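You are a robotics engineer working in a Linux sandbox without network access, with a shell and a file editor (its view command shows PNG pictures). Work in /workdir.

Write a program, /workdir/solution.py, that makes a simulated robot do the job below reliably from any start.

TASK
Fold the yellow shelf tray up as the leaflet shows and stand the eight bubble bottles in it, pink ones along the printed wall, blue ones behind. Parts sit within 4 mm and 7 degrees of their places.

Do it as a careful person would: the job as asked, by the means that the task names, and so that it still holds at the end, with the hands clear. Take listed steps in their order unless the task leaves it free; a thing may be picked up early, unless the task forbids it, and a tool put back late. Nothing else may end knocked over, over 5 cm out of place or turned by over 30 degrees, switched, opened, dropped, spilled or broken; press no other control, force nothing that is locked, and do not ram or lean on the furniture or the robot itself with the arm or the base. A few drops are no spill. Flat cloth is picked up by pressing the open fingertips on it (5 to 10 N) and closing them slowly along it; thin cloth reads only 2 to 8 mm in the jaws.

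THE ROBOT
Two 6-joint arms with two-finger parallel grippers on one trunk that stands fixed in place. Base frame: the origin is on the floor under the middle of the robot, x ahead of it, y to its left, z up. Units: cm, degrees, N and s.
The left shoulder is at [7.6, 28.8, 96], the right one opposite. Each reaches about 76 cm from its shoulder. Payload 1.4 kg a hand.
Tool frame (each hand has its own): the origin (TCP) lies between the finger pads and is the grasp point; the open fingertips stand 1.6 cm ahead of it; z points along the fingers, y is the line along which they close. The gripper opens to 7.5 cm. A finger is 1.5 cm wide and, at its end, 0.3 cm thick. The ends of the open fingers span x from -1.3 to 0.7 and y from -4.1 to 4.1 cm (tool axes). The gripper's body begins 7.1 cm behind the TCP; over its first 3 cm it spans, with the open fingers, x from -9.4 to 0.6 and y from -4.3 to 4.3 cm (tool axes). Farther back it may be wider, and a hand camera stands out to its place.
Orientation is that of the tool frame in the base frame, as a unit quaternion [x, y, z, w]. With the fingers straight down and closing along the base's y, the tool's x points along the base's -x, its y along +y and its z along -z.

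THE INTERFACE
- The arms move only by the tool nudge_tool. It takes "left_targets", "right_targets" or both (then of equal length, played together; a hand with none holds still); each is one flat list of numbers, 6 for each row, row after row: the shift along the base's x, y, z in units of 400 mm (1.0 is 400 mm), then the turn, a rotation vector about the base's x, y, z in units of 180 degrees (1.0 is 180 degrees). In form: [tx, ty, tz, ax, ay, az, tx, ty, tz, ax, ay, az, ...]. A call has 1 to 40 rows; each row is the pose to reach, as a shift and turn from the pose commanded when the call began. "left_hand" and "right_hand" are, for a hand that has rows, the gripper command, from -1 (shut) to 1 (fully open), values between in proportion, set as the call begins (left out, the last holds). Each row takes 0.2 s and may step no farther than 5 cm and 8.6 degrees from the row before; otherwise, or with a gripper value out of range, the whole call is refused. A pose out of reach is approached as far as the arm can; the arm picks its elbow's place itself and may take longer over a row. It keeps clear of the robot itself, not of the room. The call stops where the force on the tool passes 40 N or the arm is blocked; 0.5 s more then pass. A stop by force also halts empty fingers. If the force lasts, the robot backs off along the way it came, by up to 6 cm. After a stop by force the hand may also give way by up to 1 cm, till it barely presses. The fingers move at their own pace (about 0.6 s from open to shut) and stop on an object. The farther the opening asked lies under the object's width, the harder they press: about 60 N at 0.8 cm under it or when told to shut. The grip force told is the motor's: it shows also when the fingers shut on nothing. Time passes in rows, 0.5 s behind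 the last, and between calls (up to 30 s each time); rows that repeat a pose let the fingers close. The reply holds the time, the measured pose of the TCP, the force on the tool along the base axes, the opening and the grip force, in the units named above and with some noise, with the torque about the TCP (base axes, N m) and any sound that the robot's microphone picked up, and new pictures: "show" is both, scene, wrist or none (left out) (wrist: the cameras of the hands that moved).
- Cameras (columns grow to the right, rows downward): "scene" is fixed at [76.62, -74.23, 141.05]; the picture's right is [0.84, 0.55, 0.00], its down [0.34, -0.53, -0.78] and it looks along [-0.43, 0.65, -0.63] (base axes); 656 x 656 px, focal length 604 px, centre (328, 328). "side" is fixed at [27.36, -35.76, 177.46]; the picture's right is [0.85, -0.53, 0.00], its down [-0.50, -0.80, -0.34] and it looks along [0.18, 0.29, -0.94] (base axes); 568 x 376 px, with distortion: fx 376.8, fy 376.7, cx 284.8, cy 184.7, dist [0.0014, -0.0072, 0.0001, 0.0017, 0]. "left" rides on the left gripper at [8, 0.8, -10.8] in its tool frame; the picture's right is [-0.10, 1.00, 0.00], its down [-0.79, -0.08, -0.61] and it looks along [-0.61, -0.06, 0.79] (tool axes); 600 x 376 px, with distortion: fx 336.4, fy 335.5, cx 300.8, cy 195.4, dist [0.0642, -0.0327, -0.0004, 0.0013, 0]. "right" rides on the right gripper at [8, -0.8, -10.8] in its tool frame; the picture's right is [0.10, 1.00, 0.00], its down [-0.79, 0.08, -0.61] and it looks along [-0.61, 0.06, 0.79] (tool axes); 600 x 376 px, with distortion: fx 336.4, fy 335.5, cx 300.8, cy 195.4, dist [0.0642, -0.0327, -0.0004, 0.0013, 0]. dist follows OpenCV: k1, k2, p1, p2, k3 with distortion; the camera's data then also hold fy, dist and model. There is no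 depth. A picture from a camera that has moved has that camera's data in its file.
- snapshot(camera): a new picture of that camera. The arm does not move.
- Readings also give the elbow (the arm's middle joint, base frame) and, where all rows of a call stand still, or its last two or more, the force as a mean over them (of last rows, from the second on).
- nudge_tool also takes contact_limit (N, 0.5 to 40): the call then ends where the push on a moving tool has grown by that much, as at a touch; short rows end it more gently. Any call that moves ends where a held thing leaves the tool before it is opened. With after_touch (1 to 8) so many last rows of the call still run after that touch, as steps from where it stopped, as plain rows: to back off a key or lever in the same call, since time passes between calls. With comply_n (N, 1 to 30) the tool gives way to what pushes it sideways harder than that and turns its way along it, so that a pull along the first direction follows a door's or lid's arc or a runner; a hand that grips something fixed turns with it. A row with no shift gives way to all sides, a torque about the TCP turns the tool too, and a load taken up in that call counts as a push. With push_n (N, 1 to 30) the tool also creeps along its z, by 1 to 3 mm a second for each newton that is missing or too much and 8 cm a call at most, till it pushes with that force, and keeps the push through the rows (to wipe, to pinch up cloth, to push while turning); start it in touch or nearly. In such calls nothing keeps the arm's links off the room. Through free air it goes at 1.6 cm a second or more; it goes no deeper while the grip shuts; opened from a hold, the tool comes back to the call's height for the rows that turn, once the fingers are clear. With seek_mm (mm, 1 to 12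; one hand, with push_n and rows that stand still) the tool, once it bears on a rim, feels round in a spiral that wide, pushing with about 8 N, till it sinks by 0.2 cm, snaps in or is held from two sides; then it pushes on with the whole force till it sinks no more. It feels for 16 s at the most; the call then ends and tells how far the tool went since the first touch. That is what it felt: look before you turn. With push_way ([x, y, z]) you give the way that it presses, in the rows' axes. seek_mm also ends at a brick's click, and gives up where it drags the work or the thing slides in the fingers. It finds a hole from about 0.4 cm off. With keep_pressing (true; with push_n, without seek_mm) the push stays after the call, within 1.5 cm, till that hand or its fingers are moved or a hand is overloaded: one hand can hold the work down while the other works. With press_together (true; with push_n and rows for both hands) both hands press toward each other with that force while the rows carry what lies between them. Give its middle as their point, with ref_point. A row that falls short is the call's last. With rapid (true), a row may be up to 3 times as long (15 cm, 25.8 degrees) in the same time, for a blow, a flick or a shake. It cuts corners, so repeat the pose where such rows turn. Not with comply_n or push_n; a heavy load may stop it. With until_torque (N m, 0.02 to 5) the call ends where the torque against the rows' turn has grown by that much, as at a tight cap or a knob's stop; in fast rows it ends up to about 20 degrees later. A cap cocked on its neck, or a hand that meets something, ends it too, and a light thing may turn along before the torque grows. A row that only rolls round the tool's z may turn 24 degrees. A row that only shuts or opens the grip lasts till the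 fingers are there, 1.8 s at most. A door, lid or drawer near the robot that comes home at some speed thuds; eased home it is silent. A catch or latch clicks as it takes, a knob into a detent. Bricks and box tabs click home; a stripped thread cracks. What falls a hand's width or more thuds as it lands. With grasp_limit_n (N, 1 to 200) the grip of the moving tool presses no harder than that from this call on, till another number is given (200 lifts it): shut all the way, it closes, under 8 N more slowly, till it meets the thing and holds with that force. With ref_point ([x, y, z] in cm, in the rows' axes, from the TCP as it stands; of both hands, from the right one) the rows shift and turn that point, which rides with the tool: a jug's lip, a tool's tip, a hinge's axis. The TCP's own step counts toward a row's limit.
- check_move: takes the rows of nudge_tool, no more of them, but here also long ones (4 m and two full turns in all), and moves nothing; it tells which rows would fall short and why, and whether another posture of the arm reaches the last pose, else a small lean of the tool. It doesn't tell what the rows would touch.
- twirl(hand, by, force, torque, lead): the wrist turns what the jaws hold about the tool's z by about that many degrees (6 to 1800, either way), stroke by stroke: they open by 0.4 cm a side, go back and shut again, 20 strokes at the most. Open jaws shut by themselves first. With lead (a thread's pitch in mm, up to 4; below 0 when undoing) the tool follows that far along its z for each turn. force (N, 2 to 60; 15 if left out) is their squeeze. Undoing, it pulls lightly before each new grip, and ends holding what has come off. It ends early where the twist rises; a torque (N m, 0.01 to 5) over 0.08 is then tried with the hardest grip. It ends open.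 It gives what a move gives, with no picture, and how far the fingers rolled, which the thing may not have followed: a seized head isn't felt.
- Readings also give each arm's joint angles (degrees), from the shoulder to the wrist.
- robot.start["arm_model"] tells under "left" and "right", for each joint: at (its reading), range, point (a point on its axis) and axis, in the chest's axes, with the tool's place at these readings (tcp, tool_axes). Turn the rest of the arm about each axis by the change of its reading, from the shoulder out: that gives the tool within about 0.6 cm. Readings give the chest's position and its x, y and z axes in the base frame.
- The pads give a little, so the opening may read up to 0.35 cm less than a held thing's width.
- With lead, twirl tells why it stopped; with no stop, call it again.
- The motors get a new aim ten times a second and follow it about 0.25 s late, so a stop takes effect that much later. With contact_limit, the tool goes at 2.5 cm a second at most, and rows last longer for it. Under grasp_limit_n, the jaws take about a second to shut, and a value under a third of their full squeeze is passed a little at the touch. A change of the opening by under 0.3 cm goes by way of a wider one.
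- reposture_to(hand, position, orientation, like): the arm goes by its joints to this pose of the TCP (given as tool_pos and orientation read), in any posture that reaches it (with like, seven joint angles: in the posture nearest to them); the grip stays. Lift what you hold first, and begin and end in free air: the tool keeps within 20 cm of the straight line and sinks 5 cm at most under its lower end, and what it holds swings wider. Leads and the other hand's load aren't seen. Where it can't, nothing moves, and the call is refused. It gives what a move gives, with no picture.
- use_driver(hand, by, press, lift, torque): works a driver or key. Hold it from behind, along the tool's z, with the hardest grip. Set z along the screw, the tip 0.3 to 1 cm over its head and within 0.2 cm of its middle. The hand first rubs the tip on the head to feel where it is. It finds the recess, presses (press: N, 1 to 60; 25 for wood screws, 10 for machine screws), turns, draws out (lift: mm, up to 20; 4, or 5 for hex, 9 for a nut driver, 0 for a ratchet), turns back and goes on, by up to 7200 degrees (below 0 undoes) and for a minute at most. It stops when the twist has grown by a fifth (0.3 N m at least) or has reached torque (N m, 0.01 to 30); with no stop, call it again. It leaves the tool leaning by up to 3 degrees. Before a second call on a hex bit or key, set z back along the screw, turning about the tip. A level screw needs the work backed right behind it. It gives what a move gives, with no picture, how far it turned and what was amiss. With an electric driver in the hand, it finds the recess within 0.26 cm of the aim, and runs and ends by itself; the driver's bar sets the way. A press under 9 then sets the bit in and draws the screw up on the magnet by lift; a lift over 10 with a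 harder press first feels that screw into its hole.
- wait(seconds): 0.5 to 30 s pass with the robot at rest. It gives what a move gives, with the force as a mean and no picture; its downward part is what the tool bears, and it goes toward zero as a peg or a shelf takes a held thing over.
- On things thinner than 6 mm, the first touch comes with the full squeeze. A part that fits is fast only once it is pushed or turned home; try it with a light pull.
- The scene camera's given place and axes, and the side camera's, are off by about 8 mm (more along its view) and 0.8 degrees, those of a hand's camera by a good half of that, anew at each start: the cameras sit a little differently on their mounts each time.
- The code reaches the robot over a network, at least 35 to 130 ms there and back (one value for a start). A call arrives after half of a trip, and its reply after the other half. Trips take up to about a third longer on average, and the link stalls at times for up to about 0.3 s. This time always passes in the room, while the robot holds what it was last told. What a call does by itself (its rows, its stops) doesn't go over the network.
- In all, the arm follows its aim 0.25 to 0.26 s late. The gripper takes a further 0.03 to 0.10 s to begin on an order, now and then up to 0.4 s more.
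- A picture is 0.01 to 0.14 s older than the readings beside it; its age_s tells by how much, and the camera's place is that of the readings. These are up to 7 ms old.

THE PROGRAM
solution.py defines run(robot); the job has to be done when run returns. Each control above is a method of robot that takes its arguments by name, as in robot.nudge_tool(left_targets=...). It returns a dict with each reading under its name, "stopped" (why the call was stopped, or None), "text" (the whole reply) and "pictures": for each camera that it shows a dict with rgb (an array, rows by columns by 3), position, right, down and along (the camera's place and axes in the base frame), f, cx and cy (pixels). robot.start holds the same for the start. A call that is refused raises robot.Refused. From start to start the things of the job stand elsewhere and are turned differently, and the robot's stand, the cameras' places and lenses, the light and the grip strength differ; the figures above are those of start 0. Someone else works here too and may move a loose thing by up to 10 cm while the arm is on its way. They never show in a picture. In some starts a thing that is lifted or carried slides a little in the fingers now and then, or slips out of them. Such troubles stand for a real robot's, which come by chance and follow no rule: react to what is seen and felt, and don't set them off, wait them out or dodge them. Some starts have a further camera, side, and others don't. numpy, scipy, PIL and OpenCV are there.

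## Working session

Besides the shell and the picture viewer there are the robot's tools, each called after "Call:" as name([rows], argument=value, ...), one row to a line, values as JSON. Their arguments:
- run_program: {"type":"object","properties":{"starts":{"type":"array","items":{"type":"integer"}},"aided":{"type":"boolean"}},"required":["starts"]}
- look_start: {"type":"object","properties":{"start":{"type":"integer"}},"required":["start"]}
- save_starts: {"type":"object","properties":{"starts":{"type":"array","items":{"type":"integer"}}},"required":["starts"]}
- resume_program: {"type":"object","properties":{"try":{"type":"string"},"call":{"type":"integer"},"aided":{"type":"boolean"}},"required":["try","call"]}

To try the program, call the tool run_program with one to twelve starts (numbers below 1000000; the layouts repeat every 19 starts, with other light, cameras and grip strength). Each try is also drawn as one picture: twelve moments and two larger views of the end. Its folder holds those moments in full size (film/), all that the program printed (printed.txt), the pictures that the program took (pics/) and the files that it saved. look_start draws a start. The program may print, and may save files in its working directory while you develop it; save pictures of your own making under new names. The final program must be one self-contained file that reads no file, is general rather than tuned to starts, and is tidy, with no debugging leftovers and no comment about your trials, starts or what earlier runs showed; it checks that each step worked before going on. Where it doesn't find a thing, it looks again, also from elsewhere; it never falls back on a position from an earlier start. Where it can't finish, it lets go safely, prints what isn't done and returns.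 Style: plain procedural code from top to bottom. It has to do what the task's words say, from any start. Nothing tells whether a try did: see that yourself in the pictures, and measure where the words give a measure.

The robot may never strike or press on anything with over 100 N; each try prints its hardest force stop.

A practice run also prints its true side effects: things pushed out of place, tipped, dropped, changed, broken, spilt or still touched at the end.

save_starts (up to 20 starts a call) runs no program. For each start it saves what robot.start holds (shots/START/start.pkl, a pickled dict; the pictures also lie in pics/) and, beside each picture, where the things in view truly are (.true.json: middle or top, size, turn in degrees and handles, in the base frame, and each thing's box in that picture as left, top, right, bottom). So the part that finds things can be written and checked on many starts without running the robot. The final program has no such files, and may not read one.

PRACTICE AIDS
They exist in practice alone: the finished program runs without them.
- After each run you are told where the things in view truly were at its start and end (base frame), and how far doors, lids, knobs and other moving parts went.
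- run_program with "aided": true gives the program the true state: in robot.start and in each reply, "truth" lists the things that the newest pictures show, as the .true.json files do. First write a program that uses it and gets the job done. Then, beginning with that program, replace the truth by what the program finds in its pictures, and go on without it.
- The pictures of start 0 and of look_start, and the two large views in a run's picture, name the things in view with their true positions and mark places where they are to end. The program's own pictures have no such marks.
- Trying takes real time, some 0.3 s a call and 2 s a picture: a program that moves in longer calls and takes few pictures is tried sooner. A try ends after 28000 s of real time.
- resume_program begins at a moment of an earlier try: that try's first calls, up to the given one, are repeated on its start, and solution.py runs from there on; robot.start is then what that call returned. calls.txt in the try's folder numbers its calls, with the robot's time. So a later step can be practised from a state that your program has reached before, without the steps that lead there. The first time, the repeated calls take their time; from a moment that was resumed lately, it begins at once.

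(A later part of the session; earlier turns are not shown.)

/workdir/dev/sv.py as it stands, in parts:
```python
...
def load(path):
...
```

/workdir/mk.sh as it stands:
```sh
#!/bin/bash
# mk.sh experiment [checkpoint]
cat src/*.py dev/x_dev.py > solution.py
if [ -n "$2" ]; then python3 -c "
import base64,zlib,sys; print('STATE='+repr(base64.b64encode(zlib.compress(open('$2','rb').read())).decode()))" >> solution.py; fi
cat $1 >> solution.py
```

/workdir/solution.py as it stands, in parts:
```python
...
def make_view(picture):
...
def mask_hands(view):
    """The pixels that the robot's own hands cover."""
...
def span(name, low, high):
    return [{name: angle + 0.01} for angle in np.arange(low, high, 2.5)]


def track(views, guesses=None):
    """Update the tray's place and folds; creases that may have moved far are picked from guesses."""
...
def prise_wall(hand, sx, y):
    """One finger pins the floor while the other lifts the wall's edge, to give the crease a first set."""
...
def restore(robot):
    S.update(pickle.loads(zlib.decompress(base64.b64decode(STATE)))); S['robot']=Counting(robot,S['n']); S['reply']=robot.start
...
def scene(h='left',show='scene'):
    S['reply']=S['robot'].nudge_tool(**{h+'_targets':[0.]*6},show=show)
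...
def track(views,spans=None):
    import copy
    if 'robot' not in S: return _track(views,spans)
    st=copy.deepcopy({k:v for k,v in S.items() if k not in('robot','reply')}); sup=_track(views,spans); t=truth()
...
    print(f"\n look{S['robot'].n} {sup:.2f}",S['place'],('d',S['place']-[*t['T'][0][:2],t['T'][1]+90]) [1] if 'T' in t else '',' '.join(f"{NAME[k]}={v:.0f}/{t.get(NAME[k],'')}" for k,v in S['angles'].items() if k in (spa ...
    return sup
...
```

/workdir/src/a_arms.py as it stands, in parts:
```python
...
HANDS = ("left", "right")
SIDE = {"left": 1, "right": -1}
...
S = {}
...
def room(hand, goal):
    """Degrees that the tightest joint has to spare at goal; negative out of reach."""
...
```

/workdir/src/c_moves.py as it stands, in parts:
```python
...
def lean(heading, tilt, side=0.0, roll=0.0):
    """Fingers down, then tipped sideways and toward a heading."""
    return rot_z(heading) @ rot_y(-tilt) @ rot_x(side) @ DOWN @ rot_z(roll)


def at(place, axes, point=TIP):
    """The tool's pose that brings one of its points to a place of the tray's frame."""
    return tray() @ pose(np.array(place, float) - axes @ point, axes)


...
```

```bash
cd /workdir && cat src/f_bottles.py src/g_run.py dev/x_dev.py dev/e44.py
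```

```text
# ---------------------------------------------------------------- bottles

CAP_HEIGHT, CAP_POINT = 10.7, np.array([-0.15, 0, 0.7])
STANDING = np.array([2, 2, 0.1, 0, 0, 0])
DANGLING = np.array([0.3, 0.3, 0.3, 0.04, 0.04, 0])
OVER_BOTTLES = 13.3
SLOTS = [(colour, np.array([x, y, CARD])) for colour, x in (("blue", 2.55), ("pink", -2.55)) for y in (7.2, -7.2, 2.4, -2.4)]


def hand_for(point):
    return "left" if point[1] > 0 else "right"


def on_cap(point, axes, lift=0.0):
    """The tool's pose with its jaws round the cap of a bottle that stands at a point."""
    return pose(point + (CAP_HEIGHT + lift) * UP - axes @ CAP_POINT, axes)


def over_cap(point, axes):
    return on_cap(point, axes) @ pose(-5.5 * UP)


def grip_plan(hand, source, target, heading, lift):
    """The tool's axes for taking a bottle and for setting it down that leave the joints the most room."""
    def poses(point, axes):
        return [over_cap(point, axes), on_cap(point, axes), on_cap(point, axes, lift)]

    plans = []
    for tilt in (15, 10, 20, 5, 25, 0, 30, -5, 35, -10):
        far = lean(heading, tilt)
        for share in (1, 0.5, 0):
            near = lean(share * azimuth(hand, source), tilt)
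            goals = poses(source, near) + poses(target, far)
            spare = min(room(hand, goal) for goal in goals)
            if spare > 0 and allowed(hand, *goals):
                if spare > 8:
                    return near, far
                plans.append((spare, near, far))
    if not plans:
        raise Trouble("a bottle is out of reach")
    return max(plans, key=lambda plan: plan[0])[1:]


def recount_bottles():
    """Look all over the table for the bottles that are not in the tray yet."""
    views, placed = overview("left") + overview("right"), [bottle for bottle in S["bottles"] if "slot" in bottle]
    S["bottles"] = placed
    for colour in CAP_COLOUR:
        missing = 4 - sum(bottle["colour"] == colour for bottle in placed)
        S["bottles"] = S["bottles"] + find_bottles(views, colour, missing, outside_box(GRID, S["place"], 6, 11) > 0)


def grip_cap(hand, bottle, axes, gap):
    """Come down from over a bottle and grip its cap; gives the bottle's pose in the tool's frame."""
    goal = on_cap(bottle["at"], axes)
    go(hand, goal @ pose(-3 * UP), goal, step=1.2, gap=gap, hold=1)
    settle(hand, goal, 0.15)
    go(hand, aim(hand), gap=0, hold=4)
    if not 2.2 < jaw_gap(hand) < 3.4:
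        raise Trouble("a cap is not in the jaws")
    S[hand]["holds"] = True
    view = snap(hand)
    frame, agreeing = fit_bottle([view], [hand_camera(view)], bottle["colour"], pose(bottle["at"]), STANDING)
    print('gap', jaw_gap(hand), agreeing, apply(inverse(tool(hand)) @ frame, CAP_HEIGHT * UP), end='')
    return inverse(tool(hand)) @ frame


def take_bottle(hand, bottle, axes):
    """Look at a bottle from close by and grip it."""
    travel(hand, over_cap(bottle["at"], axes), level=16, gap=7.5, hold=1, grasp_limit_n=200)
    seen = find_bottles([snap(hand)], bottle["colour"], 1, np.linalg.norm(GRID - bottle["at"], axis=-1) < 3.5)
    if not seen:
        let_go()
        recount_bottles()
        raise Trouble("a bottle was not where it had been seen")
    bottle["at"] = seen[0]["at"]
    return grip_cap(hand, bottle, axes, 5.5)


def in_jaws(hand, colour, held):
    """Where the carried bottle sits in the tool's frame now."""
    view = snap(hand)
    frame, agreeing = fit_bottle([view], [hand_camera(view)], colour, tool(hand) @ held, DANGLING)
    change = inverse(tool(hand) @ held) @ frame
    print(' in jaws', agreeing, change[:3, 3], np.degrees(rotvec(change[:3, :3]))[:2], end='')
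    return inverse(tool(hand)) @ frame


def standing(point, axes, held):
    """The tool's pose, with about these axes, that stands the held bottle upright at a point."""
    tip = np.cross(axes @ held[:3, 2], UP)
    axes = from_rotvec(tip) @ axes
    return pose(point - axes @ held[:3, 3], axes)


def set_down(hand, point, axes, held):
    go(hand, standing(point + 0.6 * UP, axes, held), step=1.0, hold=1)
    settle(hand, standing(point + 0.6 * UP, axes, held))
    go(hand, pose(-0.75 * UP) @ aim(hand), step=0.3, hold=1)
    S[hand]["holds"] = False
    go(hand, aim(hand), gap=3.9, hold=3)
    go(hand, aim(hand) @ pose(-5.5 * UP), step=1.5)


def crowding(points):
    """How far points lie inside the room that the folding needs."""
    way = [outside_box(points, place, 16, 27) for place in np.linspace(S["place"], S["bending place"], 4)]
    return -np.min([*way, outside_box(points, S["work"], 17, 33)], 0)


def move_aside(bottle):
    """Stand a bottle on the nearest free spot outside that room."""
    hand, source = hand_for(bottle["at"]), bottle["at"]
    others = np.array([other["at"] for other in S["bottles"] if other is not bottle])
    reach = np.linalg.norm(GRID[..., :2] - S[hand]["points"][0, :2], axis=-1)
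    spacing = np.linalg.norm(GRID[:, :, None] - others, axis=-1).min(-1)
    margin = np.min([S["clearance"] - 6, spacing - 7.5, -crowding(GRID) - 2, reach - 24, 53 - reach,
                     GRID[..., 1] * SIDE[hand]], 0)
    spot = GRID.reshape(-1, 3)[(np.minimum(margin, 0) - 0.01 * np.linalg.norm(GRID - source, axis=-1)).argmax()]
    lift = 1.5 if np.linalg.norm(np.linspace(source, spot, 30)[:, None] - others, axis=-1).min() > 5.5 else OVER_BOTTLES
    near, far = grip_plan(hand, source, spot, azimuth(hand, spot), lift)
    print('\nmove', bottle['colour'], source[:2], spot[:2], lift, round(np.degrees(np.arccos(-near[2, 2]))), end=' ')
    held = take_bottle(hand, bottle, near)
    rise(hand, lift, step=2.0)
    go(hand, standing(spot + lift * UP, far, held), step=2.5, hold=1)
    set_down(hand, spot, far, in_jaws(hand, bottle["colour"], held))
    bottle["at"] = spot


def clear_room():
    """Move the bottles that stand where the hands will work, the outer ones first."""
    for bottle in sorted(S["bottles"], key=lambda bottle: -abs(bottle["at"][1])):
        if crowding(bottle["at"]) > 0:
            move_aside(bottle)
    for hand in HANDS:
        travel(hand, rest_pose(hand))


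def view_slots(hand):
    """Look into the tray from above, and find the tray and the bottles in the hand's half of it anew."""
    travel(hand, at((-3.5, 6 * SIDE[hand], 20), lean(0, 3, -5 * SIDE[hand])), level=16, gap=7.5, hold=1)
    view = snap(hand)
    cameras, share = fit_tray([view], [hand_camera(view)], (24, 14, 8, 4, 3))
    print('\n slots', round(share, 2), S["place"], end=' ')
    if share < 0.3:
        find_tray()
        raise Trouble("the tray has moved")
    for bottle in S["bottles"]:
        if "slot" in bottle:
            bottle["at"] = apply(tray(), bottle["slot"] + bottle["error"])
            if bottle["slot"][1] * SIDE[hand] > 0:
                frame, agreeing = fit_bottle([view], cameras, bottle["colour"], pose(bottle["at"]), STANDING / 4)
                bottle["at"] = frame[:3, 3]
                bottle["error"] = (apply(inverse(tray()), bottle["at"]) - bottle["slot"]) * [1, 1, 0]
                print(agreeing, bottle["error"][:2], terror(bottle["slot"]), end='; ')


def fill_slot(colour, slot):
    """Bring the nearest bottle of a colour to its place in the tray."""
    if sum(bottle["colour"] == colour for bottle in S["bottles"]) < 4:
        recount_bottles()
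    loose = [bottle for bottle in S["bottles"] if bottle["colour"] == colour and "slot" not in bottle]
    if not loose:
        raise Trouble(f"a {colour} bottle is missing")
    target = apply(tray(), slot)
    bottle = min(loose, key=lambda bottle: np.linalg.norm(bottle["at"] - target) + 99 * (bottle["at"][1] * slot[1] < 0))
    hand = hand_for(bottle["at"])
    travel(OTHER[hand], rest_pose(OTHER[hand]))
    view_slots(hand)
    target = apply(tray(), slot)
    near, far = grip_plan(hand, bottle["at"], target, S["place"][2], OVER_BOTTLES)
    print('\nfill', colour, slot[:2], bottle["at"][:2], round(np.degrees(np.arccos(-near[2, 2]))), end=' ')
    held = take_bottle(hand, bottle, near)
    rise(hand, OVER_BOTTLES, step=2.5)
    entry = apply(tray(), slot - [0.8 * (colour == "blue"), 0.8 * np.sign(slot[1]) * (abs(slot[1]) > 5), 0])
    go(hand, standing(entry + (OVER_BOTTLES - CARD) * UP, far, held), step=3.0, hold=1)
    held = in_jaws(hand, colour, held)
    settle(hand, standing(entry + 12.3 * UP, far, held), 0.15)
    go(hand, pose(-6 * UP) @ aim(hand), step=1.2, hold=1)
    settle(hand, standing(entry + 6 * UP, far, held), 0.15)
    go(hand, pose(-4.5 * UP) @ aim(hand), step=1.2)
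    set_down(hand, target, far, in_jaws(hand, colour, held))
    bottle.update(slot=slot, error=np.zeros(3), at=target)
    view_slots(hand)


# ---------------------------------------------------------------- the job

def begin_walls():
    """Make room, and raise the first long wall."""
    if "first wall" in S:
        inspect(S["wall hand"], span(("wall", S["first wall"]), 0, 110))
    if "first wall" not in S or S["angles"]["wall", S["first wall"]] < 15:
        S["wall hand"], S["first wall"] = plan_walls()
    clear_room()
    raise_wall(S["wall hand"], S["first wall"])


def raise_walls():
    persist(begin_walls)
    persist(raise_wall, S["wall hand"], -S["first wall"])


def fold_ears():
    for hand in HANDS:
        for sx in (1, -1):
            persist(fold_ear, hand, sx)


def fold_ends():
    for hand in HANDS:
        persist(crease_end, hand)
    checkpoint('crease')
    for hand in HANDS:
        persist(close_end, hand)


def fill_tray():
    for colour, slot in SLOTS:
        persist(fill_slot, colour, slot)

import pickle, base64, zlib
np.set_printoptions(suppress=True,precision=2,linewidth=200)
class Counting:
    def __init__(s,r,n=0): s.r=r; s.n=n; s.start=r.start; s.Refused=r.Refused
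    def __getattr__(s,k):
        f=getattr(s.r,k)
        def g(*a,**kw):
            s.n+=1; out=f(*a,**kw)
            if out.get('stopped') and not ('left the tool' in out['stopped']): print('\n  STOP call',s.n,out['stopped'])
            if 'out of reach' in out['text']: print('\n  SHORT call',s.n,[l for l in out['text'].split('\n') if 'out of reach' in l])
            if 'heard' in out['text']: print('\n  SOUND call',s.n,[l for l in out['text'].split('\n') if 'heard' in l])
            return out
        return g
def checkpoint(name):
    d={k:v for k,v in S.items() if k not in('robot','reply')}; d['n']=S['robot'].n
    pickle.dump(d,open(f'ck_{name}.pkl','wb')); print('\ncheckpoint',name,'call',d['n'])
def restore(robot):
    S.update(pickle.loads(zlib.decompress(base64.b64decode(STATE)))); S['robot']=Counting(robot,S['n']); S['reply']=robot.start
    for h in HANDS: S[h]['offsets']=np.r_[S[h]['offsets'],0,0,0,0][:11]
def truth(r=None):
    r=r or S['reply']; o={}
    for t in r.get('truth',[]):
        if 'yellow' in t['name']:
            n=''.join(w[0] for w in t['name'].split()[3:])
            o[n or 'T']=t['now'] if n else (t['centre'],t['yaw'],t['tilt'])
    return o
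KEYS={'fw':('wall',-1),'bw':('wall',1),'lfe':('ear',-1,1),'rfe':('ear',-1,-1),'lbe':('ear',1,1),'rbe':('ear',1,-1),'low':('outer',1),'row':('outer',-1),'lwt':('top',1),'rwt':('top',-1),'liw':('inner',1),'riw':('inner',-1)}
LAST={}
def Ft(h): return np.array(S['reply'][h+'_force'])@tray()[:3,:3]
def note(tag,h,end=False,tip=None):
    t=truth(); ch=' '.join(f'{k}={v}' for k,v in t.items() if (LAST.get(k)!=v if k=='T' else abs(v-LAST.get(k,0))>.9)); LAST.update({k:v for k,v in t.items() if f'{k}=' in ch})
    print(f' [{tag} {ch} g{jaw_gap(h)}/{jaw_force(h):.0f} F'+','.join(f'{v:.0f}' for v in Ft(h))+(' H'+','.join(f'{v:.0f}' for v in Ft(OTHER[h])) if np.abs(S[OTHER[h]]['bias']).max()>0 else '')+(f' {where(h,tip)}' if tip is not None else '')+']',end='\n' if end else '')
def scene(h='left',show='scene'):
    S['reply']=S['robot'].nudge_tool(**{h+'_targets':[0.]*6},show=show)
OFF=np.array([.13,.96,1.1])
def tlook():
    scene(); t=truth()
    if 'T' in t: S['place']=np.array([*t['T'][0][:2],t['T'][1]+90])+OFF
    for k,v in t.items():
        if k!='T': S['angles'][KEYS[k]]=v
_track=track; NAME={v:k for k,v in KEYS.items()}
def track(views,spans=None):
    import copy
    if 'robot' not in S: return _track(views,spans)
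    st=copy.deepcopy({k:v for k,v in S.items() if k not in('robot','reply')}); sup=_track(views,spans); t=truth()
    pickle.dump(([{k:v for k,v in w.items() if k not in('light','yellow','card','covered','blue','pink','red','bottle')} for w in views],st,spans,{**LAST,**t}),open(f"v_{S['robot'].n}.pkl",'wb'))
    print(f"\n look{S['robot'].n} {sup:.2f}",S['place'],('d',S['place']-[*t['T'][0][:2],t['T'][1]+90]) [1] if 'T' in t else '',' '.join(f"{NAME[k]}={v:.0f}/{t.get(NAME[k],'')}" for k,v in S['angles'].items() if k in (spans or [{}])[0] or abs(v-t.get(NAME[k],v))>4))
    return sup
def guard(f):
    def run(robot):
        try: f(robot)
        except Trouble as e: print('TROUBLE',e)
    return run
def keep(name,views):
    views=[{k:v for k,v in w.items() if k not in('light','yellow','card','covered','blue','pink','red','bottle')} for w in views]
    pickle.dump((views,{k:v for k,v in S.items() if k not in('robot','reply')},truth()),open(f'v_{name}.pkl','wb'))
def adrift(h):
    S[h].update(bias=np.zeros(6),command=reading(h,S['reply']),adrift=True); S[h]['joints']=joints_now(h)
def full(h,tag):
    o={}; e='r' if h=='right' else 'l'
    scene(h,'wrist'); o.update(truth())
    if e+'iw' not in o: scene(OTHER[h],'wrist'); o.update(truth())
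    print(' |',tag,[o.get(k) for k in(e+'ow',e+'wt',e+'iw')],jaw_gap(h),round(jaw_force(h)),Ft(h).round(0),where(h)[1:],end='')
    return o.get(e+'wt',0)
def btruth(tag,p,frame=None):
    c=[t for t in S['reply'].get('truth',[]) if 'bottle' in t['name']]
    if not c: return
    t=min(c,key=lambda t:np.linalg.norm(np.array(t['centre'][:2])-p[:2]))
    mid=p+5.9*UP if frame is None else apply(frame,5.9*UP)
    print(f' <{tag}',mid-t['centre'],t['tilt'],end='> ')
def check(h,*goals):
    base=S[h]['command']; rows=[]; j=S[h]['joints']
    for g in goals:
        j,miss=solve(h,g); row=forward(h,j)[0]
        rows+=[float(v) for v in np.r_[(row[:3,3]-base[:3,3])/40,rotvec(row[:3,:3]@base[:3,:3].T)/np.pi]]
    return S['robot'].r.check_move(**{h+'_targets':rows})
def terror(slot):
    T=[t for t in S['reply'].get('truth',[]) if t['name']=='yellow shelf tray']; B=[t for t in S['reply'].get('truth',[]) if 'bottle' in t['name']]
    if not T or not B: return ''
    e=apply(inverse(tray_frame([*T[0]['centre'][:2],T[0]['yaw']+90])),np.array([b['centre'] for b in B]))[:,:2]-slot[:2]
    return e[np.linalg.norm(e,axis=1).argmin()]
def begin(robot):
    S.update(robot=Counting(robot),reply=robot.start,clicks=0,angles=dict.fromkeys(FOLDS,0.)); load_arms(robot.start)
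def stages(names):
    for n in names.split():
        if n=='survey': persist(survey)
        else: globals()[n]()
        checkpoint(n); print('clock',S['reply']['clock'])
@guard
def run(robot):
    begin(robot); stages('survey raise_walls')
```

```bash
cd /workdir && ls runs/096_start19 runs/096_start19/pics | head -80; cat runs/096_start19/printed.txt | cut -c1-1500
```

```text
runs/096_start19:
calls.txt
ck_survey.pkl
film
film.png
pics
printed.txt
solution.py
v_114.pkl
v_122.pkl
v_126.pkl
v_134.pkl
v_138.pkl
v_143.pkl
v_164.pkl
v_179.pkl
v_183.pkl
v_191.pkl
v_195.pkl
v_200.pkl

runs/096_start19/pics:
000_left.json
000_left.png
000_right.json
000_right.png
000_scene.json
000_scene.png
000_side.json
000_side.png
003_left.json
003_left.png
006_left.json
006_left.png
008_left.json
008_left.png
011_left.json
011_left.png
014_right.json
014_right.png
017_right.json
017_right.png
020_right.json
020_right.png
022_right.json
022_right.png
026_left.json
026_left.png
029_left.json
029_left.png
031_left.json
031_left.png
034_left.json
034_left.png
038_right.json
038_right.png
040_right.json
040_right.png
043_right.json
043_right.png
045_right.json
045_right.png
055_right.json
055_right.png
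060_right.json
060_right.png
063_right.json
063_right.png
075_right.json
075_right.png
080_right.json
080_right.png
084_right.json
084_right.png
095_left.json
095_left.png
102_left.json
102_left.png
105_left.json
105_left.png
rms 0.7975262461995856 13 [ 43.39  -1.89 -18.39] [ 0.21 -0.56  0.6   0.36  1.19  1.1   1.32  0.66 -0.22 -0.16  0.06] [ 0.05 -0.49  0.61  2.66  1.09  0.86  1.28  0.79  0.82  0.16  0.05]

checkpoint survey call 37
clock 61.9
left -1 22 [44. -4. 17.] [2.5 3.  3.  3.  3. ] 19.9
left 1 -3 [44. -4. 17.] [0.7 2.3 3.  2.7 1.5] 9.7
right -1 30 [ 44.   4. -17.] [2.5 2.8 3.  3.  3. ] 18.2
right 1 54 [ 44.   4. -17.] [0.7 0.9 1.1 1.3 1.5] 15.7

move blue [ 42.33 -30.22] [ 42.5 -35. ] 1.5 15 gap 2.88 10 [-0.09 -0.07  0.59] in jaws 10 [-0.03 -0.1  -0.08] [-0.77  0.57]
move pink [ 56.01 -28.84] [ 56. -35.] 1.5 15 gap 2.88 15 [-0.4  -0.07  0.67] in jaws 27 [-0.03 -0.1   0.06] [-0.61 -0.22]
move blue [40.85 25.58] [36.5 35. ] 1.5 15 gap 2.86 18 [-0.04  0.05  0.63] in jaws 17 [0.04 0.02 0.01] [ 0.28 -0.27]
move pink [49.11 22.31] [52. 35.] 1.5 15 gap 2.86 18 [-0.22  0.04  0.65] in jaws 24 [0.06 0.1  0.02] [ 0.6  -0.49]
 look114 0.91 [ 43.27  -1.91 -18.49] [-0.73 -0.11 -0.49] fw=48/-0.0
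 [pinch T=([44.3, -2.1, 74.2], -109.0, 0) g0.0/46 F1,1,1 [-7.15  5.59  1.26]]
RETRY begin_walls () the wall is not in the jaws

 look122 0.71 [ 43.46  -2.19 -18.81] [-0.74 -0.09  0.19] fw=95/0.2

 look126 0.68 [ 43.47  -2.16 -18.77] [-0.73 -0.06  0.23] fw=97/0.2
 [pinch T=([44.2, -2.1, 74.1], -109.0, 0) g0.0/46 F0,0,0 [-5.21  5.76  2.01]]
RETRY begin_walls () the wall is not in the jaws

 look134 0.67 [ 43.48  -2.13 -18.73] [-0.72 -0.03  0.27] fw=96/0.2

 look138 0.93 [ 43.48  -2.14 -18.73] [-0.72 -0.04  0.27] fw=25/0.2

 look143 0.99 [ 43.39  -2.64 -18.94] [-0.81 -0.54  0.06] fw=5/0.2
 [touch  g7.22/3 F-6,-1,0 H3,0,16 [-10.63   5.91   0.21]] [touch T=([44.5, -2.2, 74.1], -110.0, 0) row=1.1 g7.23/4 F-8,0,0 H4,0,14 [-10.29   6.14   0.15]] [1 fw=1.0 g7.01/6 F-12,-2,19 H5,0,15] [0 fw=2.4 g6.91/18 F-12,-3,18 H3,1,15] [-3 fw=6.8 g6.9/17 F-13,-2,18 H4,0,16] [-6 fw=11.2 g6.86/15 F-13,-3,17 H3,0,16] [-8 fw=13.8 g6.85/13 F-14,-2,18 H4,-0,16] [-10 fw=16.5 g6.82/12 F-13,-3,18 H4,-1,16] [-12 fw=19.7 g6.78/10 F-13,-2,17 H4,-0,16] [-15 fw=23.8 g6.74/8 F-14,-1,19 H4,0,15] [-18 T=([44.6, -2.2, 74.1], -111.0, 0) fw=26.4 g6.37/8 F-14,-2,18 H4,-0,15] [-21 fw=29.6 g6.14/11 F-13,-2,19 H4,-0,17] [rest fw=14.0 g7.5/0 F1,0,-1 H4,-0,18]

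 look164 0.98 [ 43.93  -2.3  -21.58] [-0.67 -0.1  -0.58] fw=14/13.9
 [touch  g7.23/2 F-7,1,0 H4,0,16 [-10.44   5.69   0.11]] [1 T=([44.7, -2.2, 74.1], -111.0, 0) g7.06/8 F-12,-0,16 H3,0,16]
  STOP call 170 stopped in row 2 (right hand): the force on the tool passed its limit at 40 N (the readings are from after the stop); the commanded pose is now the measured one

RETRY begin_walls () stopped in row 2 (right hand): the force on the tool passed its limit at 40 N (the readings are from after the stop); the commanded pose is now the measured one

 look179 0.68 [ 43.91  -2.64 -21.59] [-0.69 -0.04 -0.59] fw=95/14.2

 look183 0.68 [ 43.86  -2.65 -21.56] [-0.74 -0.05 -0.56] fw=97/14.2
 [pinch T=([44.6, -2.6, 74.1], -111.0, 0) g0.0/43 F1,-0,-1 [-5.35  5.69  1.96]]
RETRY begin_walls () the wall is not in the jaws

 look191 0.71 [ 43.88  -2.62 -21.56] [-0.72 -0.02 -0.56] fw=105/14.2

 look195 0.95 [ 43.86  -2.64 -21.6 ] [-0.74 -0.04 -0.6 ] fw=25/14.2

 look200 0.98 [ 43.94  -2.63 -22.05] [-0.66 -0.03 -1.05] fw=14/14.2
 [touch  g7.2/3 F-8,1,3 H3,-1,14 [-10.47   5.62   0.06]] [1 T=([44.6, -2.6, 74.1], -112.0, 0) fw=15.1 g7.01/7 F-13,-1,20 H3,2,14] [0 fw=16.3 g6.77/16 F-12,-1,20 H3,0,15] [-3 fw=20.2 g6.74/14 F-13,-1,20 H4,-0,16] [-6 fw=24.3 g6.69/11 F-13,-1,19 H3,0,16] [-8 T=([44.7, -2.6, 74.1], -112.0, 0) fw=27.7 g6.64/9 F-14,-2,19 H3,1,16] [-10 fw=30.5 g6.43/12 F-12,-2,20 H3,-0,16] [-12 fw=33.2 g6.4/9 F-13,-2,19 H3,0,16]
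  STOP call 212 stopped in row 2 (right hand): the force on the tool passed its limit at 40 N (the readings are from after the stop); the commanded pose is now the measured one

RETRY begin_walls () stopped in row 2 (right hand): the force on the tool passed its limit at 40 N (the readings are from after the stop); the commanded pose is now the measured one
TROUBLE stopped in row 2 (right hand): the force on the tool passed its limit at 40 N (the readings are from after the stop); the commanded pose is now the measured one
```

View /workdir/start0/pics/000_scene.png

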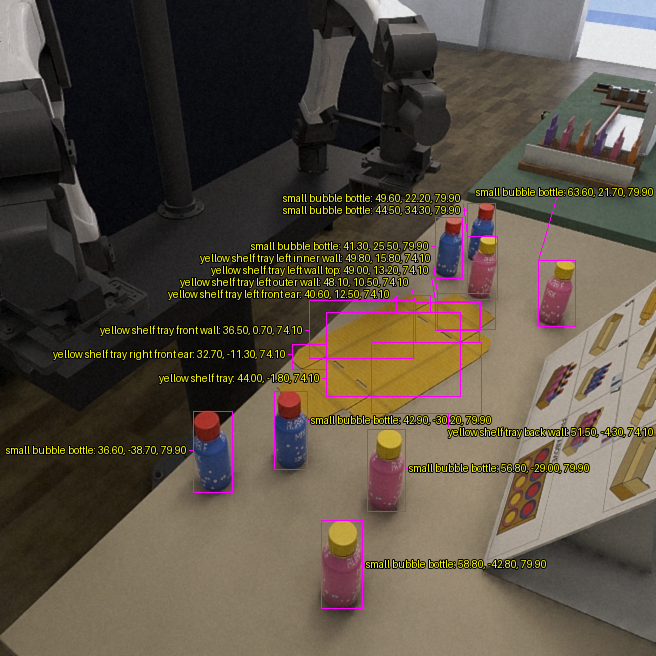

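```bash
cd /workdir && ls runs/096_start19/pics | grep png | tail -16 | tr '\n' ' '; cat dev/mont.py; cat dev/tv.py; cat dev/off.py; sed -n 160,215p runs/096_start19/calls.txt | cut -c1-260
```

```text
105_left.png 117_left.png 121_left.png 125_left.png 138_left.png 148_left.png 153_left.png 162_left.png 167_left.png 173_left.png 197_left.png 214_left.png 218_left.png 227_left.png 232_left.png 237_left.png import sys,cv2,glob,os,numpy as np
if os.path.exists('/workdir/pics/a.png'): os.remove('/workdir/pics/a.png')
# mont.py scale cols file[:x,y,w,h] ...
sc=float(sys.argv[1]); cols=int(sys.argv[2]); ims=[]
for f,c in [(f,a.split(':')[1:]) for a in sys.argv[3:] for f in sorted(glob.glob(a.split(':')[0]))]:
    im=cv2.imread(f)
    if c: x,y,w,h=map(int,c[0].split(',')); im=im[y:y+h,x:x+w]
    k=sc*(float(c[1]) if len(c)>1 else 1)
    im=cv2.resize((255*(im/255.)**.75).astype('u1'),None,fx=k,fy=k,interpolation=cv2.INTER_CUBIC if k>1 else cv2.INTER_AREA)
    cv2.putText(im,f.split('/')[-1][:-4],(3,14),0,.5,(0,255,0),1); ims.append(im)
H=max(i.shape[0] for i in ims); W=max(i.shape[1] for i in ims)
ims=[np.pad(i,((0,H-i.shape[0]),(0,W-i.shape[1]),(0,0))) for i in ims]
while len(ims)%cols: ims.append(ims[0]*0)
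cv2.imwrite('/workdir/pics/a.png',np.vstack([np.hstack(ims[i:i+cols]) for i in range(0,len(ims),cols)]))
# tv.py [-d] files... : replay saved looks
exec(open('/workdir/dev/off.py').read())
import sys,time
def draw(v,cam):
    im=(255*(v['rgb'][...,::-1]/255.)**.7).astype('u1').copy(); im[v['covered']>0]//=2
    fr=inverse(cam)@tray_frame(S['place']); m,n=match_edges(v,fr,S['angles'],3)
    for sh in outlines(S['angles']):
        P=apply(fr,sh)
        if P[:,2].min()>2: cv2.polylines(im,[np.round(project(v,P)*16).astype(np.int32)],True,(255,80,0),1,cv2.LINE_AA,4)
    for p in m[2]: cv2.circle(im,tuple(np.round(p).astype(int)),1,(0,0,255),-1)
    return im
ims=[]
for f in sys.argv[1:]:
    V,st,spans,t=pickle.load(open(f,'rb')); S.update(st); S.pop('robot',None)
    V=[{**v,**make_view(v)} for v in V]; V=[dict(v,covered=mask_hands(v)) for v in V]; p0=S['place'].copy(); t0=time.time()
    sup=track(V,spans)
    print(f[5:],f'{sup:.2f}',p0,S['place'],S['place']-[*t['T'][0][:2],t['T'][1]+90] if 'T' in t else '',' '.join(f"{NAME[k]}={v:.0f}/{t.get(NAME[k],'')}" for k,v in S['angles'].items() if k in (spans or [{}])[0] or abs(v-t.get(NAME[k],v))>4),f'{time.time()-t0:.1f}s')
    ims+=[draw(v,c) for v,c in zip(V,S.get('cams') or fit_tray(V,[hand_camera(v) for v in V],(8,4,3))[0])]
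ims=ims[:6]
if len(ims)%2: ims.append(ims[0]*0)
cv2.imwrite('pics/a.png',cv2.resize(np.vstack([np.hstack(ims[i:i+2]) for i in range(0,len(ims),2)]),None,fx=.85,fy=.85,interpolation=cv2.INTER_AREA))
import pickle,glob
for f in sorted(glob.glob('/workdir/src/*.py'))+['/workdir/dev/x_dev.py']: exec(open(f).read())
S.update(pickle.load(open('/workdir/runs/005_start12/ck_survey.pkl','rb')))

for h in HANDS: S[h]['offsets']=USUAL_OFFSETS
160 255.4 s nudge_tool
161 257.0 s nudge_tool
162 258.0 s nudge_tool
163 259.5 s nudge_tool
164 260.3 s nudge_tool
165 262.3 s nudge_tool
166 263.6 s nudge_tool
167 265.2 s nudge_tool
168 266.8 s nudge_tool
169 267.9 s nudge_tool
170 268.7 s nudge_tool
171 271.1 s nudge_tool
172 272.7 s nudge_tool
173 273.5 s reposture_to
174 276.7 s nudge_tool
175 278.2 s nudge_tool
176 279.0 s reposture_to
177 283.0 s nudge_tool
178 286.0 s nudge_tool
179 286.7 s nudge_tool
180 290.0 s nudge_tool
181 291.2 s nudge_tool
182 294.1 s nudge_tool
183 294.9 s nudge_tool
184 299.0 s nudge_tool
185 300.8 s nudge_tool
186 302.7 s nudge_tool
187 304.1 s nudge_tool
188 305.3 s nudge_tool
189 309.6 s nudge_tool
190 312.6 s nudge_tool
191 313.4 s nudge_tool
192 316.7 s nudge_tool
193 317.9 s nudge_tool
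194 320.8 s nudge_tool
195 321.6 s nudge_tool
196 326.1 s nudge_tool
197 327.4 s nudge_tool
198 328.8 s nudge_tool
199 332.8 s nudge_tool
200 333.5 s nudge_tool
201 335.5 s nudge_tool
202 336.9 s nudge_tool
203 338.5 s nudge_tool
204 340.1 s nudge_tool
205 341.2 s nudge_tool
206 342.2 s nudge_tool
207 343.6 s nudge_tool
208 345.9 s nudge_tool
209 348.1 s nudge_tool
210 350.3 s nudge_tool
211 352.4 s nudge_tool
212 353.2 s nudge_tool
```

```bash
cd /workdir && python3 dev/tv.py runs/096_start19/v_114.pkl runs/096_start19/v_143.pkl runs/096_start19/v_179.pkl runs/096_start19/v_200.pkl
```

```text
096_start19/v_114.pkl 0.91 [ 43.39  -1.89 -18.39] [ 43.27  -1.91 -18.49] [-0.73 -0.11 -0.49] fw=48/-0.0 0.5s
096_start19/v_143.pkl 0.99 [ 43.48  -2.14 -18.73] [ 43.39  -2.64 -18.94] [-0.81 -0.54  0.06] fw=5/0.2 0.4s
096_start19/v_179.pkl 0.68 [ 43.93  -2.3  -21.58] [ 43.91  -2.64 -21.59] [-0.69 -0.04 -0.59] fw=95/14.2 0.5s
096_start19/v_200.pkl 0.98 [ 43.86  -2.64 -21.6 ] [ 43.94  -2.63 -22.05] [-0.66 -0.03 -1.05] fw=14/14.2 0.4s
```

View /workdir/pics/a.png

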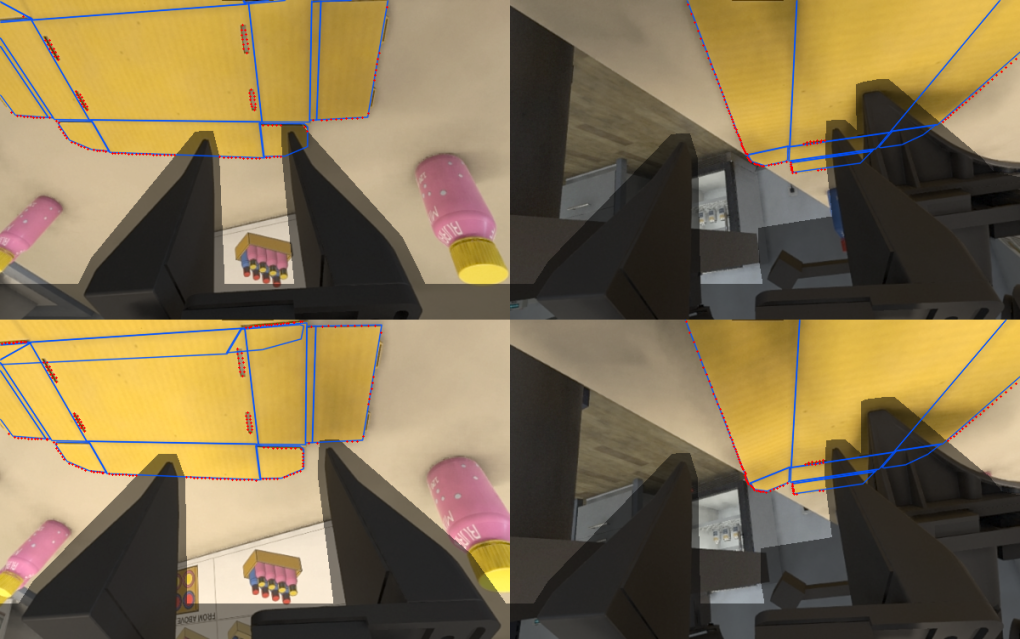

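```bash
cd /workdir && cat > dev/t16.py <<'E'
exec(open('/workdir/dev/off.py').read())
st=pickle.load(open('pics/states.pkl','rb'))
print(type(st), len(st))
L=st if isinstance(st,list) else list(st.values())
print([tuple(s['place'].round(0)) for s in L])
S.update(L[0])
for X,Y,z,t,sd in ((-3,13,14,2,12),(-6,13,15,-5,12),(-7,13,16,-2,12),(-8,13,15,0,12),(-8,11,16,2,10)):
    out=[]
    for p in [s['place'] for s in L]+[(41,0,0),(36,0,0),(44,0,0),(41,-4,17),(41,4,-17),(36,-4,17),(36,4,-17)]:
        S['place']=np.array(p,float)
        out.append(min(room(h,at((X,Y*SIDE[h],z),lean(0,t,-sd*SIDE[h]))) for h in HANDS))
    print(X,Y,z,t,np.round(out).astype(int))
print(S['left']['range'])
E
python3 dev/t16.py
```

```text
<class 'dict'> 19
[(np.float64(43.0), np.float64(-2.0), np.float64(-18.0)), (np.float64(45.0), np.float64(-2.0), np.float64(-19.0)), (np.float64(36.0), np.float64(10.0), np.float64(-11.0)), (np.float64(48.0), np.float64(-3.0), np.float64(13.0)), (np.float64(49.0), np.float64(7.0), np.float64(25.0)), (np.float64(31.0), np.float64(5.0), np.float64(-9.0)), (np.float64(41.0), np.float64(-9.0), np.float64(-4.0)), (np.float64(38.0), np.float64(13.0), np.float64(24.0)), (np.float64(46.0), np.float64(7.0), np.float64(31.0)), (np.float64(49.0), np.float64(0.0), np.float64(14.0)), (np.float64(49.0), np.float64(5.0), np.float64(5.0)), (np.float64(44.0), np.float64(-2.0), np.float64(-15.0)), (np.float64(41.0), np.float64(6.0), np.float64(-6.0)), (np.float64(36.0), np.float64(3.0), np.float64(-6.0)), (np.float64(37.0), np.float64(7.0), np.float64(12.0)), (np.float64(51.0), np.float64(-3.0), np.float64(-7.0)), (np.float64(38.0), np.float64(-3.0), np.float64(-24.0)), (np.float64(52.0), np.float64(-10.0), np.float64(1.0)), (np.float64(38.0), np.float64(-11.0), np.float64(20.0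))]
-3 13 14 2 [16 10 31 16 -3 36 29 17 -3 10 19 18 29 34 33  2 21 -1 27 33 37 29 26 23 32 29]
-6 13 15 -5 [ 8  2 23  8 -6 28 22  9 -7  1 12 10 21 26 26 -4 14 -4 19 25 30 22 18 15 24 21]
-7 13 16 -2 [13  9 25 14 -6 29 25 15 -7  9 17 15 24 28 28  5 17  2 22 28 31 25 22 18 26 23]
-8 13 15 0 [20 16 29 21 -3 33 30 22 -3 17 24 22 29 33 34 15 23 14 27 33 36 30 27 24 31 28]
-8 11 16 2 [21 18 30 22 -1 33 28 22  2 19 23 22 29 32 33 15 24  9 28 32 35 29 28 25 32 29]
[[-148.  173.]
 [ -88.  118.]
 [   2.  175.]
 [ -88.   88.]
 [   2.  178.]
 [-118.  118.]]
```

```bash
cd /workdir && python3 - <<'E'
import pickle
V,st,spans,t=pickle.load(open('runs/096_start19/v_164.pkl','rb'))
st['n']=164; st['V']=V
pickle.dump(st,open('pics/ck_164.pkl','wb'))
E
cat > dev/e46.py <<'E'
@guard
def run(robot):
    restore(robot)
    V=S.pop('V'); V=[{**v,**make_view(v)} for v in V]; V=[dict(v,covered=mask_hands(v)) for v in V]
    track(V,span(('wall',-1),0,45))
    try: prise_wall('left',-1,5.5)
    except Halted:
        print(S['reply']['text']); scene('left','both'); print(S['reply']['text'][:900])
E
./mk.sh dev/e46.py pics/ck_164.pkl; ls -la solution.py
```

```text
-rw-r--r-- 1 agent agent 3796368 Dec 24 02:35 solution.py
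```

Call:
resume_program(try="096_start19", call=164, aided=true)

```text
start 19: the program ran to its end; ended at 290 s after 16 calls; force stops 0; side effects: shelf tray is still touched; picture: runs/098_start19/film.png
truly, at the start (base frame, cm): yellow shelf tray middle [44.0, -1.8, 74.1], turned -108.0 degrees; small bubble bottle middle [41.3, 25.5, 79.9], turned 4.0 degrees; small bubble bottle middle [42.9, -30.2, 79.9], turned 167.0 degrees; small bubble bottle middle [44.5, 34.3, 79.9], turned 35.0 degrees; small bubble bottle middle [36.6, -38.7, 79.9], turned 72.0 degrees; small bubble bottle middle [56.8, -29.0, 79.9], turned 7.0 degrees; small bubble bottle middle [49.6, 22.2, 79.9], turned -28.0 degrees; small bubble bottle middle [58.8, -42.8, 79.9], turned 13.0 degrees; small bubble bottle middle [63.6, 21.7, 79.9], turned 69.0 degrees; yellow shelf tray left front ear middle [40.6, 12.5, 74.1], turned to -0.0 degrees (shut 90.0, open 0.0); yellow shelf tray front wall middle [36.5, 0.7, 74.1], turned to -0.0 degrees (shut 90.0, open 0.0); yellow shelf tray left outer wall middle [48.1, 10.5, 74.1], turned to 0.0 degrees (shut 90.0, open 0.0); yellow shelf tray left wall top middle [49.0, 13.2, 74.1], turned to -0.0 degrees (shut 90.0, open 0.0); yellow shelf tray left inner wall middle [49.8, 15.8, 74.1], turned to -0.0 degrees (shut 90.0, open 0.0); yellow shelf tray right front ear middle [32.7, -11.3, 74.1], turned to 0.0 degrees (shut 90.0, open 0.0); yellow shelf tray left back ear middle [55.3, 7.6, 74.1], turned to 0.0 degrees (shut 90.0, open 0.0)
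truly, at the end (base frame, cm): yellow shelf tray middle [44.9, -2.3, 74.1], turned -113.0 degrees; small bubble bottle middle [37.3, 34.9, 79.9], turned 20.0 degrees; small bubble bottle middle [43.2, -35.0, 79.9], turned 159.0 degrees; small bubble bottle middle [44.5, 34.3, 79.9], turned 35.0 degrees; small bubble bottle middle [36.6, -38.7, 79.9], turned 72.0 degrees; small bubble bottle middle [56.4, -35.0, 79.9], turned 0.0 degrees; small bubble bottle middle [53.0, 35.0, 79.9], turned -12.0 degrees; small bubble bottle middle [58.8, -42.8, 79.9], turned 13.0 degrees; small bubble bottle middle [63.6, 21.7, 79.9], turned 69.0 degrees; yellow shelf tray left front ear middle [42.7, 12.2, 74.9], turned to 0.1 degrees (shut 90.0, open 0.0); yellow shelf tray front wall middle [37.7, 0.7, 74.9], turned to 17.7 degrees (shut 90.0, open 0.0); yellow shelf tray back wall middle [52.2, -5.4, 74.2], turned to 0.3 degrees (shut 90.0, open 0.0); yellow shelf tray left outer wall middle [49.9, 9.7, 74.2], turned to 0.6 degrees (shut 90.0, open 0.0); yellow shelf tray right outer wall middle [39.9, -14.3, 74.2], turned to 0.6 degrees (shut 90.0, open 0.0); yellow shelf tray left wall top middle [51.0, 12.3, 74.2], turned to -0.1 degrees (shut 90.0, open 0.0); yellow shelf tray right back ear middle [47.3, -16.9, 74.2], turned to 0.2 degrees (shut 90.0, open 0.0)
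truly, parts that move: yellow shelf tray left front ear turns from 90 (shut) to 0 (open) degrees: -0 at the start, -0 to 0.2 on the way, 0.1 at the end; yellow shelf tray front wall turns from 90 (shut) to 0 (open) degrees: -0 at the start, -0 to 38.8 on the way, 17.7 at the end; yellow shelf tray left outer wall turns from 90 (shut) to 0 (open) degrees: 0 at the start, 0 to 0.6 on the way, 0.6 at the end; yellow shelf tray left wall top turns from 90 (shut) to 0 (open) degrees: -0 at the start, -0.1 to -0 on the way, -0.1 at the end; yellow shelf tray left inner wall turns from 90 (shut) to 0 (open) degrees: -0 at the start, -0 to -0 on the way, -0 at the end; yellow shelf tray right front ear turns from 90 (shut) to 0 (open) degrees: 0 at the start, 0 to 0.1 on the way, 0.1 at the end; yellow shelf tray left back ear turns from 90 (shut) to 0 (open) degrees: 0 at the start, 0 to 0 on the way, 0 at the end; yellow shelf tray right inner wall turns from 90 (shut) to 0 (open) degrees: -0 at the start, -0 to -0 on the way, -0 at the end

 look164 0.98 [ 43.93  -2.3  -21.58] [-0.67 -0.1  -0.58] fw=14/13.9
 [touch T=([44.6, -2.2, 74.1], -111.0, 0) fw=14.5 row=1.0 g7.23/3 F-7,1,1 H4,0,15 [-10.43   5.61   0.14]] [1 T=([44.7, -2.2, 74.1], -111.0, 0) g7.06/8 F-12,-2,19 H4,-0,15] [0 fw=16.6 g6.82/16 F-12,-1,20 H4,-0,16] [-3 fw=20.4 g6.78/13 F-13,-2,17 H5,1,15] [-6 fw=24.4 g6.74/10 F-13,-1,19 H4,-0,16] [-8 T=([44.7, -2.3, 74.1], -112.0, 0) fw=27.1 g6.4/10 F-13,-1,18 H5,-0,16] [-10 T=([44.8, -2.3, 74.1], -112.0, 0) fw=29.3 g6.06/10 F-13,-2,18 H4,-0,16] [-12 fw=31.8 g6.05/8 F-13,-2,18 H5,-0,17] [-15 fw=35.5 g5.82/11 F-13,-3,19 H5,-0,15] [-18 fw=38.8 g5.78/8 F-14,-3,18 H4,-1,15] [-21 T=([44.9, -2.3, 74.1], -113.0, 0) fw=17.7 g5.22/0 F-9,-1,18 H5,-1,16] [rest  g7.5/0 F0,0,-2 H3,-1,17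]
```

```bash
cd /workdir && cat > dev/e47.py <<'E'
def run(robot):
    print(robot.start['text'][:1500])
E
./mk.sh dev/e47.py
```

```text
(no output)
```

Call:
resume_program(try="096_start19", call=170)

```text
start 19: the program ran to its end; ended at 269 s after 0 calls; force stops 1, the hardest at 40 N; side effects: shelf tray is still touched; shelf tray front is still touched; picture: runs/099_start19/film.png
truly, at the start (base frame, cm): yellow shelf tray middle [44.0, -1.8, 74.1], turned -108.0 degrees; small bubble bottle middle [41.3, 25.5, 79.9], turned 4.0 degrees; small bubble bottle middle [42.9, -30.2, 79.9], turned 167.0 degrees; small bubble bottle middle [44.5, 34.3, 79.9], turned 35.0 degrees; small bubble bottle middle [36.6, -38.7, 79.9], turned 72.0 degrees; small bubble bottle middle [56.8, -29.0, 79.9], turned 7.0 degrees; small bubble bottle middle [49.6, 22.2, 79.9], turned -28.0 degrees; small bubble bottle middle [58.8, -42.8, 79.9], turned 13.0 degrees; small bubble bottle middle [63.6, 21.7, 79.9], turned 69.0 degrees; yellow shelf tray left front ear middle [40.6, 12.5, 74.1], turned to -0.0 degrees (shut 90.0, open 0.0); yellow shelf tray front wall middle [36.5, 0.7, 74.1], turned to -0.0 degrees (shut 90.0, open 0.0); yellow shelf tray left outer wall middle [48.1, 10.5, 74.1], turned to 0.0 degrees (shut 90.0, open 0.0); yellow shelf tray left wall top middle [49.0, 13.2, 74.1], turned to -0.0 degrees (shut 90.0, open 0.0); yellow shelf tray left inner wall middle [49.8, 15.8, 74.1], turned to -0.0 degrees (shut 90.0, open 0.0); yellow shelf tray right front ear middle [32.7, -11.3, 74.1], turned to 0.0 degrees (shut 90.0, open 0.0); yellow shelf tray left back ear middle [55.3, 7.6, 74.1], turned to 0.0 degrees (shut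 90.0, open 0.0)
truly, at the end (base frame, cm): yellow shelf tray middle [44.7, -2.3, 74.1], turned -111.0 degrees; small bubble bottle middle [37.3, 34.9, 79.9], turned 20.0 degrees; small bubble bottle middle [43.2, -35.0, 79.9], turned 159.0 degrees; small bubble bottle middle [44.5, 34.3, 79.9], turned 35.0 degrees; small bubble bottle middle [36.6, -38.7, 79.9], turned 72.0 degrees; small bubble bottle middle [56.4, -35.0, 79.9], turned 0.0 degrees; small bubble bottle middle [53.0, 35.0, 79.9], turned -12.0 degrees; small bubble bottle middle [58.8, -42.8, 79.9], turned 13.0 degrees; small bubble bottle middle [63.6, 21.7, 79.9], turned 69.0 degrees; yellow shelf tray left front ear middle [42.1, 12.2, 74.8], turned to 0.2 degrees (shut 90.0, open 0.0); yellow shelf tray front wall middle [37.4, 0.6, 74.8], turned to 16.1 degrees (shut 90.0, open 0.0); yellow shelf tray back wall middle [52.1, -5.1, 74.2], turned to 0.2 degrees (shut 90.0, open 0.0); yellow shelf tray left outer wall middle [49.4, 9.8, 74.2], turned to 0.7 degrees (shut 90.0, open 0.0); yellow shelf tray right outer wall middle [40.0, -14.4, 74.2], turned to 1.0 degrees (shut 90.0, open 0.0); yellow shelf tray left wall top middle [50.4, 12.4, 74.2], turned to -0.0 degrees (shut 90.0, open 0.0); yellow shelf tray right back ear middle [47.4, -16.8, 74.2], turned to 0.2 degrees (shut 90.0, open 0.0)
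truly, parts that move: yellow shelf tray left front ear turns from 90 (shut) to 0 (open) degrees: -0 at the start, -0 to 0.2 on the way, 0.2 at the end; yellow shelf tray front wall turns from 90 (shut) to 0 (open) degrees: -0 at the start, -0 to 16.1 on the way, 16.1 at the end; yellow shelf tray left outer wall turns from 90 (shut) to 0 (open) degrees: 0 at the start, 0 to 0.7 on the way, 0.7 at the end; yellow shelf tray left wall top turns from 90 (shut) to 0 (open) degrees: -0 at the start, -0 to -0 on the way, -0 at the end; yellow shelf tray left inner wall turns from 90 (shut) to 0 (open) degrees: -0 at the start, -0 to -0 on the way, -0 at the end; yellow shelf tray right front ear turns from 90 (shut) to 0 (open) degrees: 0 at the start, 0 to 0 on the way, 0 at the end; yellow shelf tray left back ear turns from 90 (shut) to 0 (open) degrees: 0 at the start, 0 to 0 on the way, 0 at the end; yellow shelf tray back wall turns from 90 (shut) to 0 (open) degrees: 0.2 at the start, 0.2 to 0.2 on the way, 0.2 at the end
clock: 268.7
left_tool_pos: [40.71, 5.77, 76.14]
left_orientation: [0.789, 0.53, -0.246, 0.189]
left_force: [0.6, 1.7, 5.9]
left_torque: [-0.06, -0.2, -0.06]
left_finger_gap: 6.64
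left_grasp_force: 5.2
left_joint angles: [26.6, 43.5, 0.0, 98.5, 32.2, 54.4, -83.7]
left_elbow: [24.02, 21.0, 115.22]
right_tool_pos: [44.2, -3.14, 76.46]
right_orientation: [0.148, 0.959, 0.235, 0.05]
right_force: [-0.7, -0.1, 0.7]
right_torque: [0.09, -0.05, -0.04]
right_finger_gap: 0.0
right_grasp_force: 0.1
right_joint angles: [24.7, 47.1, 0.0, 95.4, 16.9, 70.9, 45.8]
right_elbow: [25.4, -21.1, 114.0]
left joints allow a turn about the tool's z of: [30.0, -210.0]
chest position: [-0.01, 0.0, 95.99]
chest axes: [[1.0, 0.0, 0.0001], [0.0, 1.0, 0.0], [-0.0001, 0.0, 1.0]]
stops so far: 1, the hardest at 40 N
stopped in row 2 (right hand): the force on the tool passed its limit at 40 N (the readings are from after the stop); the commanded pose is now the measured one
```

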